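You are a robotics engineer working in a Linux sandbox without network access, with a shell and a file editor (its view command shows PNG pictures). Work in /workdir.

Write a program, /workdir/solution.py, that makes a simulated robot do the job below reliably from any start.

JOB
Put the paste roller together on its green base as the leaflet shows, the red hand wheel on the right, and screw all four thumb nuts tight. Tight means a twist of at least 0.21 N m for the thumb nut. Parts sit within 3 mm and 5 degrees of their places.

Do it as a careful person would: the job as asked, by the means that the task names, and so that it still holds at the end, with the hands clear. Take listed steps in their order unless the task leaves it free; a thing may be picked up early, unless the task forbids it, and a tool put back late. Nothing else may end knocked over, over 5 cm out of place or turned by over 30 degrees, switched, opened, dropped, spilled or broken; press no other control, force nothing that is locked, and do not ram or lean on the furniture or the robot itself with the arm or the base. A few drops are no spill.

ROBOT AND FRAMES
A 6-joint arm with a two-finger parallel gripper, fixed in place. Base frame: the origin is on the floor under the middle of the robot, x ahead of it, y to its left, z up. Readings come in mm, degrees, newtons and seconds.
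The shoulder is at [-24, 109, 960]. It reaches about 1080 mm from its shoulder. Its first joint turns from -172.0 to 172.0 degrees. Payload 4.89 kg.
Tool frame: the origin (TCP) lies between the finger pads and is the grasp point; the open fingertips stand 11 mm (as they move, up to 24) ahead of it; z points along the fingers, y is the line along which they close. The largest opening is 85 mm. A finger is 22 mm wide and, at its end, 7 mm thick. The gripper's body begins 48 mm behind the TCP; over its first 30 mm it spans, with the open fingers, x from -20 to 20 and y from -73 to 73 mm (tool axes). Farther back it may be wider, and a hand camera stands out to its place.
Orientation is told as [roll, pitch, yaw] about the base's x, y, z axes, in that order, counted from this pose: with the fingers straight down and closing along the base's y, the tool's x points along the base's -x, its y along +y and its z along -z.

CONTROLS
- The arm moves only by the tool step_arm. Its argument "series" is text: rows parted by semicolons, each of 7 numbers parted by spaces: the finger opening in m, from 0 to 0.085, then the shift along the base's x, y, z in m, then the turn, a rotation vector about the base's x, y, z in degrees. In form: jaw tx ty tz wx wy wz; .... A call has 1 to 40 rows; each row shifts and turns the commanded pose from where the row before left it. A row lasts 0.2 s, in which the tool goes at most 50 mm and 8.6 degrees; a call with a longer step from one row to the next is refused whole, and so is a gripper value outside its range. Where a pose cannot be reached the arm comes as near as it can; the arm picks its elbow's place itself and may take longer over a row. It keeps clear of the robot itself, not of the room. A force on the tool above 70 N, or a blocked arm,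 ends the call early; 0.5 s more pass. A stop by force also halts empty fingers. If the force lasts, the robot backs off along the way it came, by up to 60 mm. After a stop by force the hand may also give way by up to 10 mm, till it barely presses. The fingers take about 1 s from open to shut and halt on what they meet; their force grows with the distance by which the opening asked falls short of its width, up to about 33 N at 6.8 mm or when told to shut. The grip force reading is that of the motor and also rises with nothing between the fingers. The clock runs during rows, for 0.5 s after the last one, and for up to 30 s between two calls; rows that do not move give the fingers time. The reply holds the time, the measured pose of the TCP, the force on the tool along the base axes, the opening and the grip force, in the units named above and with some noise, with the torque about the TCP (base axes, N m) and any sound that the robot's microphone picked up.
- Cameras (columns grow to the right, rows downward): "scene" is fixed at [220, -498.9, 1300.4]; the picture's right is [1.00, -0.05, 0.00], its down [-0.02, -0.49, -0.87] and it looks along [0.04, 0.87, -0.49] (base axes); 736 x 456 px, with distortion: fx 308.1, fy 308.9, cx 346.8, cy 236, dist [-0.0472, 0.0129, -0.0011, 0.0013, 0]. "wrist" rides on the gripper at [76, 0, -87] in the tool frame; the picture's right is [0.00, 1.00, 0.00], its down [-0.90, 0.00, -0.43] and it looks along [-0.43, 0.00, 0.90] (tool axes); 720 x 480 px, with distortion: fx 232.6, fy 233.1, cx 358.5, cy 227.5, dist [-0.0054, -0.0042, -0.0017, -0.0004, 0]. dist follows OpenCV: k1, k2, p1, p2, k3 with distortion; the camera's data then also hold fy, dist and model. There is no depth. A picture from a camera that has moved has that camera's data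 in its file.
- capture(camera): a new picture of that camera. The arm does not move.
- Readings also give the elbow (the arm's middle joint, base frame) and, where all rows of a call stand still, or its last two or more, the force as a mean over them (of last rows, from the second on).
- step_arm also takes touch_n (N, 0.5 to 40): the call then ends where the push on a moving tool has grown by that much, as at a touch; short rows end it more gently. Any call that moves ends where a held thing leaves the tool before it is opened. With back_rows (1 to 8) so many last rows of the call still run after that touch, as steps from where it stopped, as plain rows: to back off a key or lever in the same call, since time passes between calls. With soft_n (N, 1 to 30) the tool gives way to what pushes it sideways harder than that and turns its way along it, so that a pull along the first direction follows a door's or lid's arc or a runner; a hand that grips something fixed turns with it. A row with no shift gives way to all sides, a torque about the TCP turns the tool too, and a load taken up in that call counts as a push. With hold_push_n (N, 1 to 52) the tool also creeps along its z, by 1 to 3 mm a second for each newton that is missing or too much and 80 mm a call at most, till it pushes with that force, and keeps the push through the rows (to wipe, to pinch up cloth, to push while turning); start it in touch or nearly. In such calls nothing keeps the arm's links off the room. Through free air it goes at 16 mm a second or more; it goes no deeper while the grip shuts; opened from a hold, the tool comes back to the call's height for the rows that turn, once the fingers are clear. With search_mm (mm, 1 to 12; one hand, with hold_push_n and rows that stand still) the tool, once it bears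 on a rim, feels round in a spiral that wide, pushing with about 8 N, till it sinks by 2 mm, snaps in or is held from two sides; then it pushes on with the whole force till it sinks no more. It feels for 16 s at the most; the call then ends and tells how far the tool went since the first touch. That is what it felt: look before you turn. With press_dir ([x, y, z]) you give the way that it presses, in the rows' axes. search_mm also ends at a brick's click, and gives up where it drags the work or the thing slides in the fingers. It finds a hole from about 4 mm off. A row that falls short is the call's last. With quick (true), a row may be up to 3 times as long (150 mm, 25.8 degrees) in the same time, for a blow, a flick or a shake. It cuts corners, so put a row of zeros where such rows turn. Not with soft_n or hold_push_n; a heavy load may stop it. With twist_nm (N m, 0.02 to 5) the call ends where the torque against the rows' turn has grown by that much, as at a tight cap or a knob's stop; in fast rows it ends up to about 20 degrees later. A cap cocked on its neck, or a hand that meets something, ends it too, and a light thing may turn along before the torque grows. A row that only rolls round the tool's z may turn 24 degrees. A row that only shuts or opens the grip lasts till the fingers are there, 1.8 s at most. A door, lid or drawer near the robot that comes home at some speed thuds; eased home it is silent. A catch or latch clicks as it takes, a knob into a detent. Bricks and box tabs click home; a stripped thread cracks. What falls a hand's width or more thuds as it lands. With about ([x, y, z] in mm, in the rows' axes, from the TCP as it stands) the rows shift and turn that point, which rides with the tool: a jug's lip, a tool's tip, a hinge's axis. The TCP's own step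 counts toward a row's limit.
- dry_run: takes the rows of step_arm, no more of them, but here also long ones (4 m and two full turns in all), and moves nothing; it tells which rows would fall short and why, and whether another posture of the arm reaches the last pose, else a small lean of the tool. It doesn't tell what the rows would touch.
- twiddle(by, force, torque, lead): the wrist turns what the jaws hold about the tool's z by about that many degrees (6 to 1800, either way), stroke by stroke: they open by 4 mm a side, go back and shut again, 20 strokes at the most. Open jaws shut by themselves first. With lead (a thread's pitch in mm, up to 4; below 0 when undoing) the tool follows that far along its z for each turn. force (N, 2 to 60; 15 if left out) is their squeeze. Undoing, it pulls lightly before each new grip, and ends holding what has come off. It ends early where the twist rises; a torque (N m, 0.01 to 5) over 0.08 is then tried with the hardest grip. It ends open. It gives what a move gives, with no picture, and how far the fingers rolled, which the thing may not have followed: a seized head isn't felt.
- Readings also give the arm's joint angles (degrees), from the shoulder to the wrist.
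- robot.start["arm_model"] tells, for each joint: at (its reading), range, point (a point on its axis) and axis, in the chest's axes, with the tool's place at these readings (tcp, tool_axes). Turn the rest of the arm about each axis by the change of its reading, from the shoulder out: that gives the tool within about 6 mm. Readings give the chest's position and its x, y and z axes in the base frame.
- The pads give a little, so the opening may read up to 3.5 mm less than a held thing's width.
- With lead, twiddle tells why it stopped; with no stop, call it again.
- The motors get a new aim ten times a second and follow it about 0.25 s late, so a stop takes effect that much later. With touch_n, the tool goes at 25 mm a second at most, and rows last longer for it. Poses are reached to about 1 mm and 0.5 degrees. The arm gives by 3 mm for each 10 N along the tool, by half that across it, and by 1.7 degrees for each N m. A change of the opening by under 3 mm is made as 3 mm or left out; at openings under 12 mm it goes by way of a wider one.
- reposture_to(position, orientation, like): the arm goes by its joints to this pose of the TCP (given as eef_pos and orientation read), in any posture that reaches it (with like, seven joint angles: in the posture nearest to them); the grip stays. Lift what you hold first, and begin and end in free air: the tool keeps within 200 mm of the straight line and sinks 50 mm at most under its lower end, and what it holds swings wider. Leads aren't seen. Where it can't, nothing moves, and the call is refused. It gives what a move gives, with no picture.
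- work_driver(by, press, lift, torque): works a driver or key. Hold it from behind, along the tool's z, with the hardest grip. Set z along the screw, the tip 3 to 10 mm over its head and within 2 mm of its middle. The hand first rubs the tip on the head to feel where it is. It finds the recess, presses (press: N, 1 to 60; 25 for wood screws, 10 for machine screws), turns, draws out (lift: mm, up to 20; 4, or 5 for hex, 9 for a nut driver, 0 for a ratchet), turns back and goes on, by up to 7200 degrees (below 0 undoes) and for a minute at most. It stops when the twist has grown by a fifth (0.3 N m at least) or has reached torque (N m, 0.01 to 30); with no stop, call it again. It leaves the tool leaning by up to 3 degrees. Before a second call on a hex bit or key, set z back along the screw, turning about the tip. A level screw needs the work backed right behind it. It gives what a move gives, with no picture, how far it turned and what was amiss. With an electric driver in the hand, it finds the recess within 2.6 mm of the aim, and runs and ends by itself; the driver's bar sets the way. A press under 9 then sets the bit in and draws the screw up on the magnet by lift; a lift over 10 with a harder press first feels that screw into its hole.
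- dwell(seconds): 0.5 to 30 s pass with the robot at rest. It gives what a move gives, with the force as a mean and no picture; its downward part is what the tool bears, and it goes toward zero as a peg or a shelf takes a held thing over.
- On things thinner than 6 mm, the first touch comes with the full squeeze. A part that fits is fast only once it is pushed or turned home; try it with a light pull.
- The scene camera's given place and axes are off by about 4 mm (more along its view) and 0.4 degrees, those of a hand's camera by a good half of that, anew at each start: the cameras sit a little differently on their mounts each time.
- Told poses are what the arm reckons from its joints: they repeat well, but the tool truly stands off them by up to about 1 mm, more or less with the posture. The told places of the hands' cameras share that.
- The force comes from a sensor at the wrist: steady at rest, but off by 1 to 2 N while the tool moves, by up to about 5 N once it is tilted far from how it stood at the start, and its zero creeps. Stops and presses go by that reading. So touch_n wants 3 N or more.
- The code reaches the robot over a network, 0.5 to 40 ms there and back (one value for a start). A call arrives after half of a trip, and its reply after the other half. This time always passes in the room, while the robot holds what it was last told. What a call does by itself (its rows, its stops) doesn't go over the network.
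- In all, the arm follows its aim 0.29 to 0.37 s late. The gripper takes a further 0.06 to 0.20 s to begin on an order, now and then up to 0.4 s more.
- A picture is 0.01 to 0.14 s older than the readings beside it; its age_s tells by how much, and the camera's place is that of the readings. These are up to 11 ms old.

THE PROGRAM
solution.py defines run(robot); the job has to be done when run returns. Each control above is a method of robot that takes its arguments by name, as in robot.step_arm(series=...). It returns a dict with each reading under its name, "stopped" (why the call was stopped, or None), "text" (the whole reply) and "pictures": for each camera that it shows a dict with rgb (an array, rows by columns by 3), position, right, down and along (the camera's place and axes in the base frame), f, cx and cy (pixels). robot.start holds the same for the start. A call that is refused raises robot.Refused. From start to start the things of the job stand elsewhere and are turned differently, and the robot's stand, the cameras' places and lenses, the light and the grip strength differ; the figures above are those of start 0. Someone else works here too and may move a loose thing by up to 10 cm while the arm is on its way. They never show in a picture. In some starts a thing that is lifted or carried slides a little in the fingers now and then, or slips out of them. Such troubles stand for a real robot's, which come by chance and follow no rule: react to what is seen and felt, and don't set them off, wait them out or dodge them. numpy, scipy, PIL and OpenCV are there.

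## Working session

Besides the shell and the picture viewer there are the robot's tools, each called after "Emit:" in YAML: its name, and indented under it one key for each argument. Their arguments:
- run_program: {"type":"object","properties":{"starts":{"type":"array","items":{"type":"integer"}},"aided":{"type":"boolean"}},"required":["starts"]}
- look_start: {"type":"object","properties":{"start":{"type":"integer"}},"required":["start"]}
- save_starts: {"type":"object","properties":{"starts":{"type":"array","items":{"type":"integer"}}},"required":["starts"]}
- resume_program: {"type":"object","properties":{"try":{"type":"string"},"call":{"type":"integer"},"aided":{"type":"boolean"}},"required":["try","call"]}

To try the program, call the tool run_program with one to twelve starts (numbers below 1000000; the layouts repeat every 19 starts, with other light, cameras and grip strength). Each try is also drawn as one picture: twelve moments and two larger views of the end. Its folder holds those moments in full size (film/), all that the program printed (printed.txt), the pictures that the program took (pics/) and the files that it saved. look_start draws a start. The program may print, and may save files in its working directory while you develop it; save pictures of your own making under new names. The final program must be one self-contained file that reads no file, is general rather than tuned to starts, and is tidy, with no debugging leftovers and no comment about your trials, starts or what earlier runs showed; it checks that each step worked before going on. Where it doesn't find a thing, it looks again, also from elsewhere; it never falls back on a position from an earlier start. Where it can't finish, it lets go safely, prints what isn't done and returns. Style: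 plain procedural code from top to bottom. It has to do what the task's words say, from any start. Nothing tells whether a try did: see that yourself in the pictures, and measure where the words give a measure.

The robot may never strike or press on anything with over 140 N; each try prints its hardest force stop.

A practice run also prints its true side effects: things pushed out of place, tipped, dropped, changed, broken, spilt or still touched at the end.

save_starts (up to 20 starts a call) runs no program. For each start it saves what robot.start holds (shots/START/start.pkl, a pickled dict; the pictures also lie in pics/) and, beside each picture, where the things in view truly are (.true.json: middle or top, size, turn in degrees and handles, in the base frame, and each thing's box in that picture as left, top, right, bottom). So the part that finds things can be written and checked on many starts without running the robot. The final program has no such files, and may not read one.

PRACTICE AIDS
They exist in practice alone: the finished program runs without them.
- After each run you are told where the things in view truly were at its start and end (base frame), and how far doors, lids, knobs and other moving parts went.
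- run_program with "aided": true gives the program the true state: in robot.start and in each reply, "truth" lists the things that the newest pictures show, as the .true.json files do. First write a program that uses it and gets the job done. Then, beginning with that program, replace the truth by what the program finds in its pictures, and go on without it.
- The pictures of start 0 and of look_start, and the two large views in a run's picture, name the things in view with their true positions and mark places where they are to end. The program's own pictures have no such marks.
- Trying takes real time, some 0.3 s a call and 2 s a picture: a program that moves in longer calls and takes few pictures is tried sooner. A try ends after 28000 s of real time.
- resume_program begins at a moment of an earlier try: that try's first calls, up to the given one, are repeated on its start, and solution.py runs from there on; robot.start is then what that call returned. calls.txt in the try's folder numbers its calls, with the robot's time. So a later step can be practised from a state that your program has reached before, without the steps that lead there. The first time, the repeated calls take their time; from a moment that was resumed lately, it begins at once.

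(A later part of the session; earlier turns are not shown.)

View /workdir/v/m1.png

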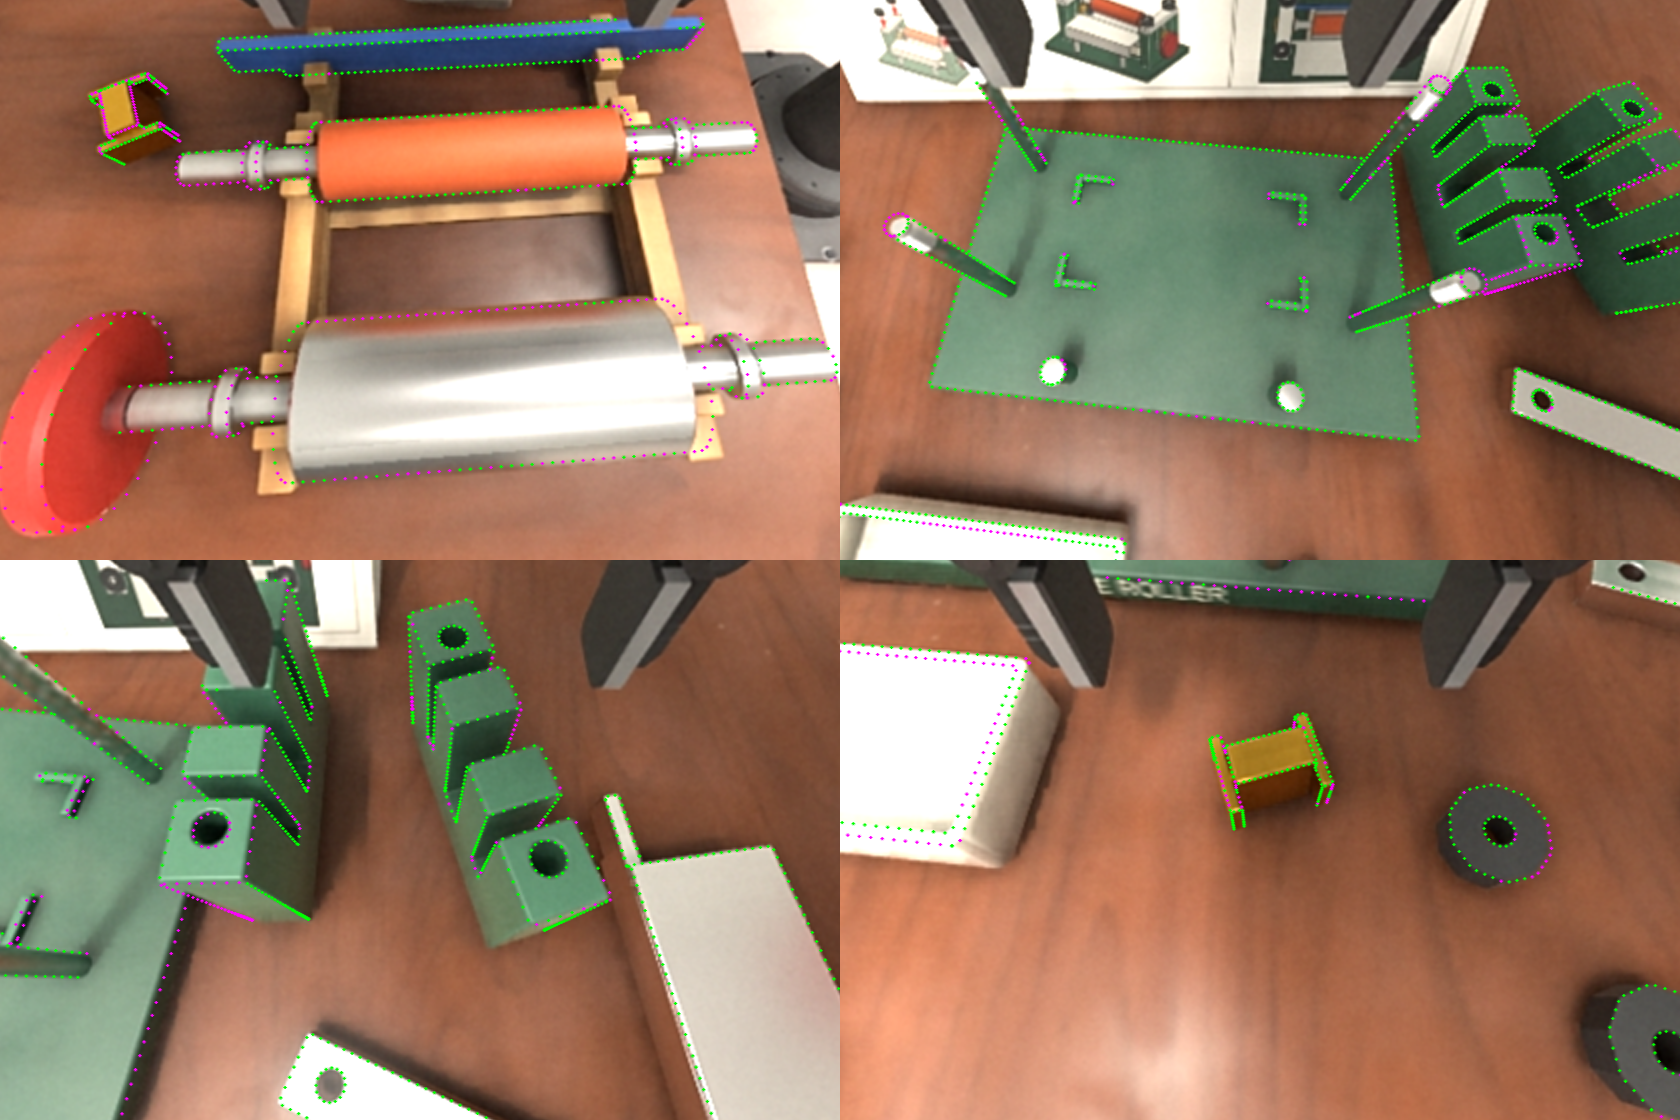

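```bash
cd /workdir; ls; cat src/a_geom.py
```

```text
dev
pics
runs
shots
solution.py
src
start0
v
"""Assembles the paste roller. Lengths are in mm, angles in degrees, poses are 4 x 4 matrices.

The "hand" frame sits at the TCP: z points up the fingers, y is the closing line, the camera is at -x.
A "thing" is a dict with a kind (a key of SHAPES) and a pose.
"""
import itertools

import cv2
import numpy as np
from scipy.optimize import least_squares
from scipy.spatial.transform import Rotation

S = {}  # the robot and all that is known about the bench


# ---------------------------------------------------------------- poses

def pose(x=0.0, y=0.0, z=0.0, yaw=0.0, pitch=0.0, roll=0.0):
    T = np.eye(4)
    T[:3, :3] = Rotation.from_euler('ZYX', [yaw, pitch, roll], degrees=True).as_matrix()
    T[:3, 3] = x, y, z
    return T


def nudge(q):
    """The pose for a shift q[:3] and a rotation vector q[3:6]."""
    T = np.eye(4)
    T[:3, :3] = cv2.Rodrigues(np.radians(np.array(q[3:6], float)))[0]
    T[:3, 3] = q[:3]
    return T


def inv(T):
    return np.linalg.inv(T)


def apply(T, points):
    return np.asarray(points, float) @ T[:3, :3].T + T[:3, 3]


def angles(T):
    """Yaw, pitch and roll of a pose."""
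    return np.degrees([np.arctan2(T[1, 0], T[0, 0]), np.arcsin(np.clip(-T[2, 0], -1, 1)),
                       np.arctan2(T[2, 1], T[2, 2])])


def rotvec(R):
    return Rotation.from_matrix(R[:3, :3]).as_rotvec(degrees=True)


def raised(T, dz):
    return nudge([0, 0, dz, 0, 0, 0]) @ T


def wrap(angle, period=360.0):
    return (angle + period / 2) % period - period / 2


def unit(v):
    return v / (np.linalg.norm(v, axis=-1, keepdims=True) + 1e-12)


def apart(A, B):
    return np.linalg.norm(A[:3, 3] - B[:3, 3])


# ---------------------------------------------------------------- shapes of the parts

def prism(outline, lo, hi, axis=2, smooth=False):
    """A convex solid: an anticlockwise outline drawn out along an axis, as face planes and edges."""
    order = [(k - axis + 2) % 3 for k in range(3)]
    a = np.array(outline, float)
    b = np.roll(a, -1, 0)
    side = np.c_[unit(np.c_[b[:, 1] - a[:, 1], a[:, 0] - b[:, 0]]), np.zeros(len(a))][:, order]
    up = np.eye(3)[axis]
    low, high = (np.c_[a, np.full(len(a), h)][:, order] for h in (lo, hi))
    edges = []
    for k in range(len(a)):
        after = (k + 1) % len(a)
        edges += [(low[k], low[after], -up, side[k], False), (high[k], high[after], up, side[k], False),
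                  (low[k], high[k], side[k - 1], side[k], smooth)]
    corners = np.vstack([low, high])
    middle = corners.mean(0)
    return {'normals': np.vstack([side, up, -up]), 'limits': np.r_[(side * low).sum(1), hi, -lo], 'edges': edges,
            'corners': corners, 'middle': middle, 'radius': np.linalg.norm(corners - middle, axis=1).max()}


def box(x0, x1, y0, y1, z0, z1):
    (x0, x1), (y0, y1) = sorted((x0, x1)), sorted((y0, y1))
    return prism([(x0, y0), (x1, y0), (x1, y1), (x0, y1)], z0, z1)


def ring(u, v, radius, sides):
    turn = np.arange(sides) * 2 * np.pi / sides
    return np.c_[u + radius * np.cos(turn), v + radius * np.sin(turn)]


def rod(u, v, radius, lo, hi, axis=2):
    return prism(ring(u, v, radius, 32 if radius > 10 else 16), min(lo, hi), max(lo, hi), axis, True)


def outside(solid, points):
    """About how far the points lie outside a solid; below zero inside it."""
    return (points @ solid['normals'].T - solid['limits']).max(-1)


def shape(solids, bores=(), spacing=3.0, lowest=-99.0):
    """A part's solids, with sample points on its outer edges above the height `lowest` and on its bores' rims."""
    rows = []
    for solid in solids:
        for a, b, n1, n2, smooth in solid['edges']:
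            length = np.linalg.norm(b - a)
            count = max(1, int(length / spacing))
            rows += [np.r_[a + (b - a) * (k + 0.5) / count, (b - a) / length, n1, n2, smooth] for k in range(count)]
    rows = np.array(rows)
    for solid, sign in itertools.product(solids, (0.1, -0.1)):
        rows = rows[outside(solid, rows[:, :3] + sign * (rows[:, 6:9] - rows[:, 9:12])) > -1e-6]
    rows = list(rows[rows[:, 2] > lowest])
    for x, y, z, radius, up in bores:
        rows += [np.r_[x + radius * c, y + radius * s, z, -s, c, 0, 0, 0, up, 0, 0, up, 0] for c, s in ring(0, 0, 1, 16)]
    rows = np.array(rows)
    return {'solids': solids, 'points': rows[:, :3], 'along': rows[:, 3:6], 'n1': rows[:, 6:9], 'n2': rows[:, 9:12],
            'smooth': rows[:, 12] > 0, 'corners': np.vstack([solid['corners'] for solid in solids])}


SIDES = (-1, 1)
CORNERS = list(itertools.product(SIDES, SIDES))
AXLE = [rod(0, 0, 6, -108, 108, 0)] + [rod(0, 0, 9, 78 * s, 83 * s, 0) for s in SIDES]
SHAPES = {
    'base': shape([box(-125, 125, -90, 65, 0, 12)]
                  + [rod(95 * a, 38 * b, 4, 12, 129) for a, b in CORNERS]
                  + [rod(55 * s, -76.5, 6, 12, 42) for s in SIDES]
                  + [box(66.5 * a, 69.5 * a, 16 * b, 33.5 * b, 12, 17) for a, b in CORNERS]
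                  + [box(48 * a, 69.5 * a, 30.5 * b, 33.5 * b, 12, 17) for a, b in CORNERS], spacing=4, lowest=11),
    'trough': shape([box(-65, 65, 26 * s, 29 * s, 0, 28) for s in SIDES]
                    + [box(62 * s, 65 * s, -29, 29, 0, 28) for s in SIDES] + [box(-65, 65, -29, 29, 0, 3)], lowest=27),
    'cheek': shape([box(-52, 52, -11, 11, 0, 30)] + [box(6.6 * s, 52 * s, -11, 11, 0, 36) for s in SIDES]
                   + [box(a * s, b * s, -11, 11, 0, 82) for s in SIDES for a, b in ((6.6, 22.4), (29.6, 52))],
                   [(38 * s, 0, 82, 4.8, 1) for s in SIDES], lowest=10),
    'feed plate': shape([box(-83, 83, 22, 28, 0, 24), box(-104, 104, 22, 28, 6, 24), box(-75, 75, -28, 28, 24, 27),
                         box(-75, 75, -28, -24, 0, 24)], lowest=23.5),
    'scraper': shape([box(-83, 83, -3, 3, 0, 6), box(-104, 104, -3, 3, 6, 24)]),
    'drum': shape([rod(0, 0, 21, -60, 60, 0), rod(0, 0, 27.5, 115, 125, 0), rod(0, 0, 6, 108, 115, 0)] + AXLE),
    'block': shape([box(-11.6, 11.6, -6, 6, 0, 25)] + [box(11.6 * s, 14.8 * s, -12, 12, 4, 21) for s in SIDES],
                   spacing=1.5, lowest=6),
    'roller': shape([rod(0, 0, 15, -58, 58, 0)] + AXLE),
    'bridge': shape([box(-52, 52, -11, 11, 0, 12)], [(38 * s, 0, 12, 4.9, 1) for s in SIDES], lowest=11.5),
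    'nut': shape([prism(ring(0, 0, 14.3, 10), 0, 15)], [(0, 0, 15, 4.3, 1)], spacing=2, lowest=14.5),
}
```

```bash
cd /workdir; cat src/b_see.py; cat dev/off.py; cat dev/t1.py; cat dev/lib0.py
```

```text
# ---------------------------------------------------------------- pictures and edge fitting

def hand_solids(jaw):
    """Boxes round the fingers, the linkage, the body and the camera at this opening, in the hand frame."""
    y, z = jaw / 2, -tip_depth(jaw)
    solids = [box(-13, 13, -42, 42, 48, 100), box(-38, 38, -38, 38, 100, 240), box(28, 53, -22, 22, 80, 118)]
    for s in SIDES:
        solids += [box(-11, 11, y * s, (y + 7) * s, z, z + 37), box(-8, 8, y * s, (y + 13) * s, z + 6, z + 37),
                   box(-14, 14, (y - 1) * s, (y + 16) * s, z + 36, z + 62),
                   box(-12, 12, y * s, (y + 33) * s, z + 41, z + 62), box(-20, 20, y * s / 3, 73 * s, z + 62, 92)]
    return solids + [box(-100, -64, -15, 15, 80, 113)]


def tip_depth(jaw):
    """How far the fingertips stand below the TCP at this opening."""
    return np.sqrt(57.15 ** 2 - (jaw / 2 - 5) ** 2) - 32.6


def make_view(picture, hand, jaw):
    K = np.array([[picture['f'], 0, picture['cx']], [0, picture.get('fy', picture['f']), picture['cy']], [0, 0, 1]])
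    size = picture['rgb'].shape[1::-1]
    maps = cv2.initUndistortRectifyMap(K, np.array(picture.get('dist', [0] * 5), float), None, K, size, cv2.CV_32FC1)
    rgb = cv2.remap(np.asarray(picture['rgb'], np.float32), *maps, cv2.INTER_CUBIC, borderMode=cv2.BORDER_REPLICATE)
    return {'rgb': np.maximum(cv2.GaussianBlur(rgb, (0, 0), 0.6), 0), 'K': K, 'size': np.array(size), 'hand': hand,
            'fingers': hand_solids(jaw)[:-1]}


def camera(view):
    return view['hand'] @ S['mount']


def project(view, points):
    C = camera(view)
    local = (points - C[:3, 3]) @ C[:3, :3]
    return local[..., :2] / np.maximum(local[..., 2:], 1e-3) * np.diag(view['K'])[:2] + view['K'][:2, 2]


def sample(image, pixels):
    flat = np.ascontiguousarray(pixels, np.float32).reshape(len(pixels), -1, 2)
    values = cv2.remap(image, flat, None, cv2.INTER_LINEAR, borderMode=cv2.BORDER_REPLICATE)
    return values.reshape(pixels.shape[:-1] + image.shape[2:])


def hidden(solids, T, eye, points, grow):
    """Which points have one of the solids, grown by a margin, between themselves and the eye."""
    eye, points = apply(inv(T), eye), apply(inv(T), points)
    rays, blocked = points - eye, np.zeros(len(points), bool)
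    ways = unit(rays)
    for solid in solids:
        to_solid = solid['middle'] - eye
        near = np.flatnonzero(to_solid @ to_solid - (ways @ to_solid) ** 2 < (solid['radius'] + 2 * abs(grow)) ** 2)
        if len(near):
            slope = rays[near] @ solid['normals'].T + 1e-9
            t = (solid['limits'] + grow - solid['normals'] @ eye) / slope
            blocked[near] |= np.where(slope < 0, t, 0).max(1, initial=0) < np.where(slope > 0, t, 1).min(1, initial=1)
    return blocked


def in_sight(view, points, others):
    """Which points show in the view, past the gripper and the other things."""
    pixels, eye = project(view, points), camera(view)[:3, 3]
    seen = ((pixels > 6) & (pixels < view['size'] - 7)).all(1)
    seen[seen] = ~hidden(view['fingers'], view['hand'], eye, points[seen], 1.5)
    for other in others:
        seen[seen] = ~hidden(SHAPES[other['kind']]['solids'], other['pose'], eye, points[seen], 0.8)
    return seen


def visible_edges(view, kind, T, others):
    """Indices of a part's edge points that the view shows."""
    part, eye = SHAPES[kind], camera(view)[:3, 3]
    to_eye = apply(inv(T), eye) - part['points']
    front1, front2 = (to_eye * part['n1']).sum(1) > 0, (to_eye * part['n2']).sum(1) > 0
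    end_on = abs((unit(to_eye) * part['along']).sum(1)) > 0.97
    index = np.flatnonzero(np.where(part['smooth'], front1 != front2, front1 | front2) & ~end_on)
    points = apply(T, (part['points'] + 0.05 * (part['n1'] + part['n2']))[index])
    return index[in_sight(view, points, others) & ~hidden(part['solids'], T, eye, points, -0.01)]


def edge_pixels(view, kind, T, index):
    """Where edge points fall in the picture, with the directions along and across the edges."""
    part = SHAPES[kind]
    pixels = project(view, apply(T, part['points'][index]))
    along = unit(project(view, apply(T, part['points'][index] + 0.5 * part['along'][index])) - pixels)
    return pixels, along, along[:, ::-1] * [1, -1]


def find_edges(view, kind, T, index, reach):
    """For each edge point the picture's edge within `reach` pixels: its plane through the camera and a weight."""
    pixels, along, across = edge_pixels(view, kind, T, index)
    steps = np.arange(-reach - 1, reach + 1.1, 0.5)
    grid = (pixels[:, None, None] + steps[None, :, None, None] * across[:, None, None]
            + np.arange(-1.5, 2)[None, None, :, None] * along[:, None, None])
    profile = sample(view['rgb'], grid).mean(2)
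    slope = np.linalg.norm(profile[:, 2:] - profile[:, :-2], axis=2)
    before, middle, after = slope[:, :-2], slope[:, 1:-1], slope[:, 2:]
    merit = ((middle >= before) & (middle >= after)) * np.sqrt(middle) * np.exp(-(steps[2:-2] / reach) ** 2)
    rows, best = np.arange(len(index)), merit.argmax(1)
    a, b, c = before[rows, best], middle[rows, best], after[rows, best]
    offset = steps[2:-2][best] + np.clip(0.25 * (a - c) / (a - 2 * b + c - 1e-6), -0.5, 0.5)
    weight = np.clip(b / (1.5 + 0.03 * profile.mean((1, 2))) - 0.6, 0, 1) * (merit[rows, best] > 0)
    line = np.c_[across, -(across * pixels).sum(1) - offset]
    return line @ view['K'], weight


def edge_errors(in_camera, points, planes):
    """Distances in pixels of edge points from the edges found for them."""
    local = apply(in_camera, points)
    return (local * planes).sum(1) / local[:, 2]


def fit(kind, T, views, slack, others=(), reaches=(4, 2.5, 1.5), frame=None):
    """Fits a part's pose to the edges in the views; returns it, the share of edges that agree, and their number.

    `slack` tells how far the pose may be off along and about the axes of `frame` (level axes at the part if None).
    """
    frame = pose(*T[:3, 3]) if frame is None else frame
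    in_frame, q, stiffness = inv(frame) @ T, np.zeros(6), 1 / np.array(slack, float) ** 2
    shown = [(view, visible_edges(view, kind, T, others)) for view in views]
    shown = [(view, index) for view, index in shown if len(index) > 3]
    if not shown:
        return T, 0.0, 0
    for reach in reaches:
        found = [(inv(camera(view)), apply(in_frame, SHAPES[kind]['points'][index]),
                  *find_edges(view, kind, frame @ nudge(q) @ in_frame, index, reach)) for view, index in shown]
        for _ in range(4):
            H, g, agree = np.diag(stiffness), stiffness * q, []
            for to_camera, points, planes, weight in found:
                A = to_camera @ frame @ nudge(q)
                error = edge_errors(A, points, planes)
                pull = planes @ A[:3, :3] / apply(A, points)[:, 2:]
                J = np.c_[pull, np.radians(np.cross(points, pull))]
                w = 2 * weight / (1 + (3 * error / reach) ** 2)
                H, g = H + J.T @ (J * w[:, None]), g + J.T @ (w * error)
                agree.append(weight * (abs(error) < 0.8))
            q = q - np.linalg.solve(H, g)
    agree = np.concatenate(agree)
    return frame @ nudge(q) @ in_frame, agree.mean(), len(agree)
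"""offline helpers: loads src/*.py into this namespace"""
import glob,pickle,os,time,sys
exec(compile(''.join(open(f).read() for f in sorted(glob.glob('/workdir/src/*.py'))),'SRC','exec'))
np.set_printoptions(precision=2,suppress=True,linewidth=170)
TRUTH=pickle.load(open('/workdir/dev/all_truth.pkl','rb'))
NAMES={'paste roller base':'base','side cheek':'cheek','bearing block':'block','paste trough':'trough','paste drum':'drum','rubber roller':'roller','thumb nut':'nut'}
def true_things(i):
    out=[]
    for t in TRUTH[i%19]:
        k=NAMES.get(t['name'],t['name']);c=t['centre'];T=pose(c[0],c[1],c[2] if k in('drum','roller') else t['foot_top_z'][0],t['yaw'])
        T=T@{'base':pose(0,12.5),'cheek':pose(yaw=90),'bridge':pose(yaw=90),'drum':pose(-8.5)}.get(k,np.eye(4))
        out.append({'kind':k,'pose':T})
    return out
def told(P):
    C=np.eye(4);C[:3,:3]=Rotation.from_matrix(np.c_[P['right'],P['down'],P['along']]).as_matrix();C[:3,3]=P['position'];return C
def eef(l): return pose(*l['eef_pos'],*l['orientation'][::-1])
_s=0.4305;_c=np.sqrt(1-_s*_s)
M0=np.eye(4);M0[:3,:3]=np.array([[0,1,0],[_c,0,_s],[_s,0,-_c]]).T;M0[:3,3]=[-75.7,0,87.9]
def survey_views(i,mode='eef'):
    V=[]
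    for r in pickle.load(open(f'/workdir/runs/008_start{i}/survey.pkl','rb')):
        P=r['pictures']['wrist'];H=told(P)@inv(M0)
        if mode=='eef': H=eef(r['last'])
        if mode=='mix': H[:3,3]=r['last']['eef_pos']
        V.append(make_view(P,H,85))
    return V
def draw(view,things,sc=2,crop=None,others=None,label=''):
    im=cv2.resize(np.clip(view['rgb'][:,:,::-1]*1.25,0,255).astype(np.uint8),None,fx=sc,fy=sc,interpolation=cv2.INTER_CUBIC)
    for t in things:
        idx=visible_edges(view,t['kind'],t['pose'],[o for o in (things if others is None else others) if o is not t])
        if not len(idx): continue
        px=project(view,apply(t['pose'],SHAPES[t['kind']]['points'][idx]));pl,w=find_edges(view,t['kind'],t['pose'],idx,1.5)
        e=edge_errors(inv(camera(view))@t['pose'],SHAPES[t['kind']]['points'][idx],pl)
        for p,ww,ee in zip(px,w,e): cv2.circle(im,tuple(np.round(((p+0.5)*sc-0.5)*8).astype(int)),8,(0,255,0) if ww>0.4 and abs(ee)<0.8 else (255,0,255),-1,cv2.LINE_AA,3)
    im=im[::-1,::-1]
    if crop: im=im[int(crop[1]*sc):int(crop[3]*sc),int(crop[0]*sc):int(crop[2]*sc)]
    return cv2.putText(im.copy(),label,(4,16),0,0.5,(0,255,255))
def sheet(ims,cols,out='/workdir/v/m1.png'):
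    h=max(i.shape[0] for i in ims);w=max(i.shape[1] for i in ims)
    ims=[np.pad(i,((0,h-i.shape[0]),(0,w-i.shape[1]),(0,0))) for i in ims]
    while len(ims)%cols: ims.append(ims[0]*0)
    cv2.imwrite(out,np.vstack([np.hstack(ims[i:i+cols]) for i in range(0,len(ims),cols)]))
SURV=(0,2,5,6,9,10,11,12,14,15,17,18)
def close7():
    V={}
    for f in [f for f in sorted(glob.glob('/workdir/runs/005_start7/*.pkl')) if not os.path.basename(f).startswith(('leaf','base_l','base_r','base_f'))]+sorted(glob.glob('/workdir/runs/006_start7/*.pkl')):
        P=pickle.load(open(f,'rb'))['pictures']['wrist'];V[os.path.basename(f)[:-4]]=make_view(P,told(P)@inv(M0),85)
    S['mount']=M0@nudge([2.01,-1.333,-4.335,0.14,-0.088,-0.053])
    return V
from off import *
V=close7();TT=true_things(7)
for t in TT:
    t['pose'][:2,3]+=[-1,1.5]
for t in TT:
    t0=time.time();vs=[v for v in V.values() if apart(camera(v),t['pose'])<(300 if t['kind']=='base' else 220)]
    best=max((fit(t['kind'],t['pose']@pose(yaw=a),vs,[9,9,9,.01,.01,19],[o for o in TT if o is not t]) for a in ((0,12,24) if t['kind']=='nut' else (0,))),key=lambda f:f[1])
    T,s,n=best
    print(t['kind'],len(vs),T[:3,3]-t['pose'][:3,3],(angles(T)-angles(t['pose']))[0].round(2),round(s,2),n,round(time.time()-t0,2));t['pose']=T
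pickle.dump(TT,open('/workdir/dev/tt7.pkl','wb'))
sheet([draw(V[n],TT,2,c) for n,c in (('rack_-90',(130,200,550,480)),('base_0',(190,170,610,450)),('ch_0',(150,150,570,430)),('blk_0',(150,150,570,430)))],2)
import numpy as np, cv2, pickle, json
from scipy.spatial.transform import Rotation as Rot
R0 = np.diag([-1.0, 1.0, -1.0])
S = {}
def ori(roll=0, pitch=0, yaw=0):
    return Rot.from_euler('xyz', [roll, pitch, yaw], degrees=True).as_matrix() @ R0
def note(r):
    S['r'] = r
    S['p'] = np.array(r['eef_pos'], float)
    S['e'] = np.array(r['orientation'], float)
    return r
def init(robot):
    S['robot'] = robot; note(robot.start); S['jaw'] = 85.0; S['n'] = 0
def brief(r):
    return '%s %s F%s T%s w%s f%s %s' % (r['eef_pos'], r['orientation'], r['ft_force'], r['wrist_torque'], r['grip_width'], r['finger_force'], r['stopped'])
def move(p, e=None, jaw=None, step=45, turn=7.5, hold=1, **kw):
    if jaw is not None: S['jaw'] = jaw
    e = S['e'] if e is None else np.array(e, float)
    d = np.array(p, float) - S['p']
    n = int(max(1, np.ceil(np.linalg.norm(d) / step), np.ceil(np.linalg.norm(e - S['e']) / turn)))
    Rs = [ori(*(S['e'] + (e - S['e']) * k / n)) for k in range(n + 1)]
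    rows = ['%.5f %.6f %.6f %.6f %.4f %.4f %.4f' % (S['jaw'] / 1000, *(d / n / 1000), *Rot.from_matrix(Rs[k + 1] @ Rs[k].T).as_rotvec(degrees=True)) for k in range(n)]
    rows += ['%.5f 0 0 0 0 0 0' % (S['jaw'] / 1000)] * hold
    r = note(S['robot'].step_arm(series='; '.join(rows), **kw))
    print('move', np.round(p, 1), e, '->', brief(r))
    return r
def raw(rows, **kw):
    r = note(S['robot'].step_arm(series='; '.join('%.5f %.6f %.6f %.6f %.4f %.4f %.4f' % (S['jaw'] / 1000, *(np.array(w[:3]) / 1000), *w[3:]) for w in rows), **kw))
    print('raw', rows[0], len(rows), '->', brief(r))
    return r
def snap(name):
    r = S['robot'].capture(camera='wrist')
    r['last'] = S['r']
    pickle.dump(r, open('%s.pkl' % name, 'wb'))
    return r
def view(name, p, rpy):
    move(p, rpy, hold=2); return snap(name)
```

```bash
cd /workdir; ls runs/005_start7 runs/006_start7; cat dev/meas.py; cd dev; python t1.py
```

```text
runs/005_start7:
base_-90.pkl
base_0.pkl
base_90.pkl
base_f.pkl
base_l.pkl
base_r.pkl
blk_0.pkl
blk_60.pkl
blk_s1.pkl
blk_s2.pkl
br_0.pkl
br_90.pkl
calls.txt
ch_0.pkl
ch_90.pkl
ch_side.pkl
ch_side2.pkl
feed_-90.pkl
feed_0.pkl
feed_90.pkl
feed_end.pkl
feed_end0.pkl
feed_side.pkl
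feed_side2.pkl
film
film.png
leafA0.pkl
leafA1.pkl
leafA2.pkl
leafA3.pkl
leafB0.pkl
leafB1.pkl
leafB2.pkl
nut_0.pkl
nut_90.pkl
pics
printed.txt
rack_-90.pkl
rack_0.pkl
rack_90.pkl
rack_e.pkl
rack_s.pkl
rack_w.pkl
solution.py
tr_-90.pkl
tr_0.pkl

runs/006_start7:
base_90.pkl
base_f.pkl
base_l.pkl
base_r.pkl
calls.txt
film
film.png
leafA0.pkl
leafA1.pkl
leafA2.pkl
leafA3.pkl
leafB0.pkl
leafB1.pkl
leafB2.pkl
leafC0.pkl
leafC1.pkl
pics
printed.txt
solution.py
import pickle,numpy as np,cv2,os
from scipy.spatial.transform import Rotation as Rot
np.set_printoptions(precision=2,suppress=True,linewidth=160)
Q=np.array([2.01,-1.333,-4.335,0.14,-0.088,-0.053])
def loadv(n,q=Q):
    for d in ('runs/006_start7','runs/005_start7'):
        f=f'/workdir/{d}/{n}.pkl'
        if os.path.exists(f): break
    P=pickle.load(open(f,'rb'))['pictures']['wrist']
    R=np.c_[P['right'],P['down'],P['along']]
    return dict(P,c=P['position']+R@q[:3],R=R@Rot.from_rotvec(q[3:],degrees=True).as_matrix())
def proj(v,X):
    Y=(X-v['c'])@v['R'];x=Y[...,0]/Y[...,2];y=Y[...,1]/Y[...,2];k1,k2,p1,p2,k3=v['dist'];r=x*x+y*y;g=1+k1*r+k2*r*r
    return np.stack([v['f']*(x*g+2*p1*x*y+p2*(r+2*x*x))+v['cx'],v['fy']*(y*g+p1*(r+2*y*y)+2*p2*x*y)+v['cy']],-1)
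def Rz(a): return Rot.from_euler('z',a,degrees=True).as_matrix()
def ortho(n,pose,plane,val,ra,rb,s,grid=10,gain=1):
    v=loadv(n);a,b=np.meshgrid(np.arange(ra[0],ra[1],1/s),np.arange(rb[1],rb[0],-1/s));c=a*0+val
    L={'z':(a,b,c),'x':(c,a,b),'y':(a,c,b)}[plane];X=np.stack(L,-1)@Rz(pose[3]).T+pose[:3]
    uv=proj(v,X).astype(np.float32);im=cv2.remap(v['rgb'][:,:,::-1],uv[...,0],uv[...,1],cv2.INTER_CUBIC);im=np.clip(im*float(gain),0,255).astype(np.uint8)
    for x in range(-300,300,grid):
        for y in range(-300,300,grid):
            cv2.circle(im,(int(round((x-ra[0])*s)),int(round((rb[1]-y)*s))),1,(255,255,0) if x and y else (0,0,255),-1)
        if x%20==0 or s>5:
          cv2.putText(im,str(x),(int((x-ra[0])*s)-8,im.shape[0]-3),0,0.35,(0,255,255));cv2.putText(im,str(x),(0,int((rb[1]-x)*s)+4),0,0.35,(0,255,255))
    return im
def stack(rows,out):
    R=[]
    for r in rows:
        h=max(i.shape[0] for i in r);R.append(np.hstack([np.pad(i,((0,h-i.shape[0]),(0,0),(0,0))) for i in r]))
    w=max(r.shape[1] for r in R);cv2.imwrite(out,np.vstack([np.pad(r,((0,0),(0,w-r.shape[1]),(0,0))) for r in R]))
base 20 [ 0.26 -0.24  2.07] 0.27 0.69 4948 0.14
cheek 3 [0. 0. 0.] 0.0 0.0 0 0.0
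block 0 [0. 0. 0.] 0.0 0.0 0 0.0
bridge 9 [0.37 0.21 0.07] 0.36 0.85 633 0.03
cheek 5 [-0.4   0.03 -0.05] 0.29 0.75 913 0.03
block 10 [-0.42 -0.64  0.43] -0.27 0.81 874 0.03
bridge 12 [ 0.37 -0.31  0.26] 0.08 0.8 855 0.04
trough 5 [ 0.14  0.13 -0.08] 0.22 0.71 1083 0.03
feed plate 9 [-0.07 -0.32 -0.23] -0.37 0.92 1284 0.04
drum 5 [ 0.05  0.14 -1.4 ] -0.17 0.37 802 0.03
roller 7 [ 0.15 -0.42  0.2 ] -0.18 0.59 1090 0.03
scraper 6 [ 0.09 -0.01  0.16] -0.21 0.83 1140 0.03
nut 4 [ 0.06 -0.49  0.29] 17.19 0.84 168 0.03
nut 6 [ 0.39 -0.81  0.78] 18.82 0.77 241 0.05
nut 10 [-0.41 -0.35  0.52] 17.77 0.81 392 0.07
nut 12 [-0.56  0.18  0.53] 17.48 0.91 483 0.09
```

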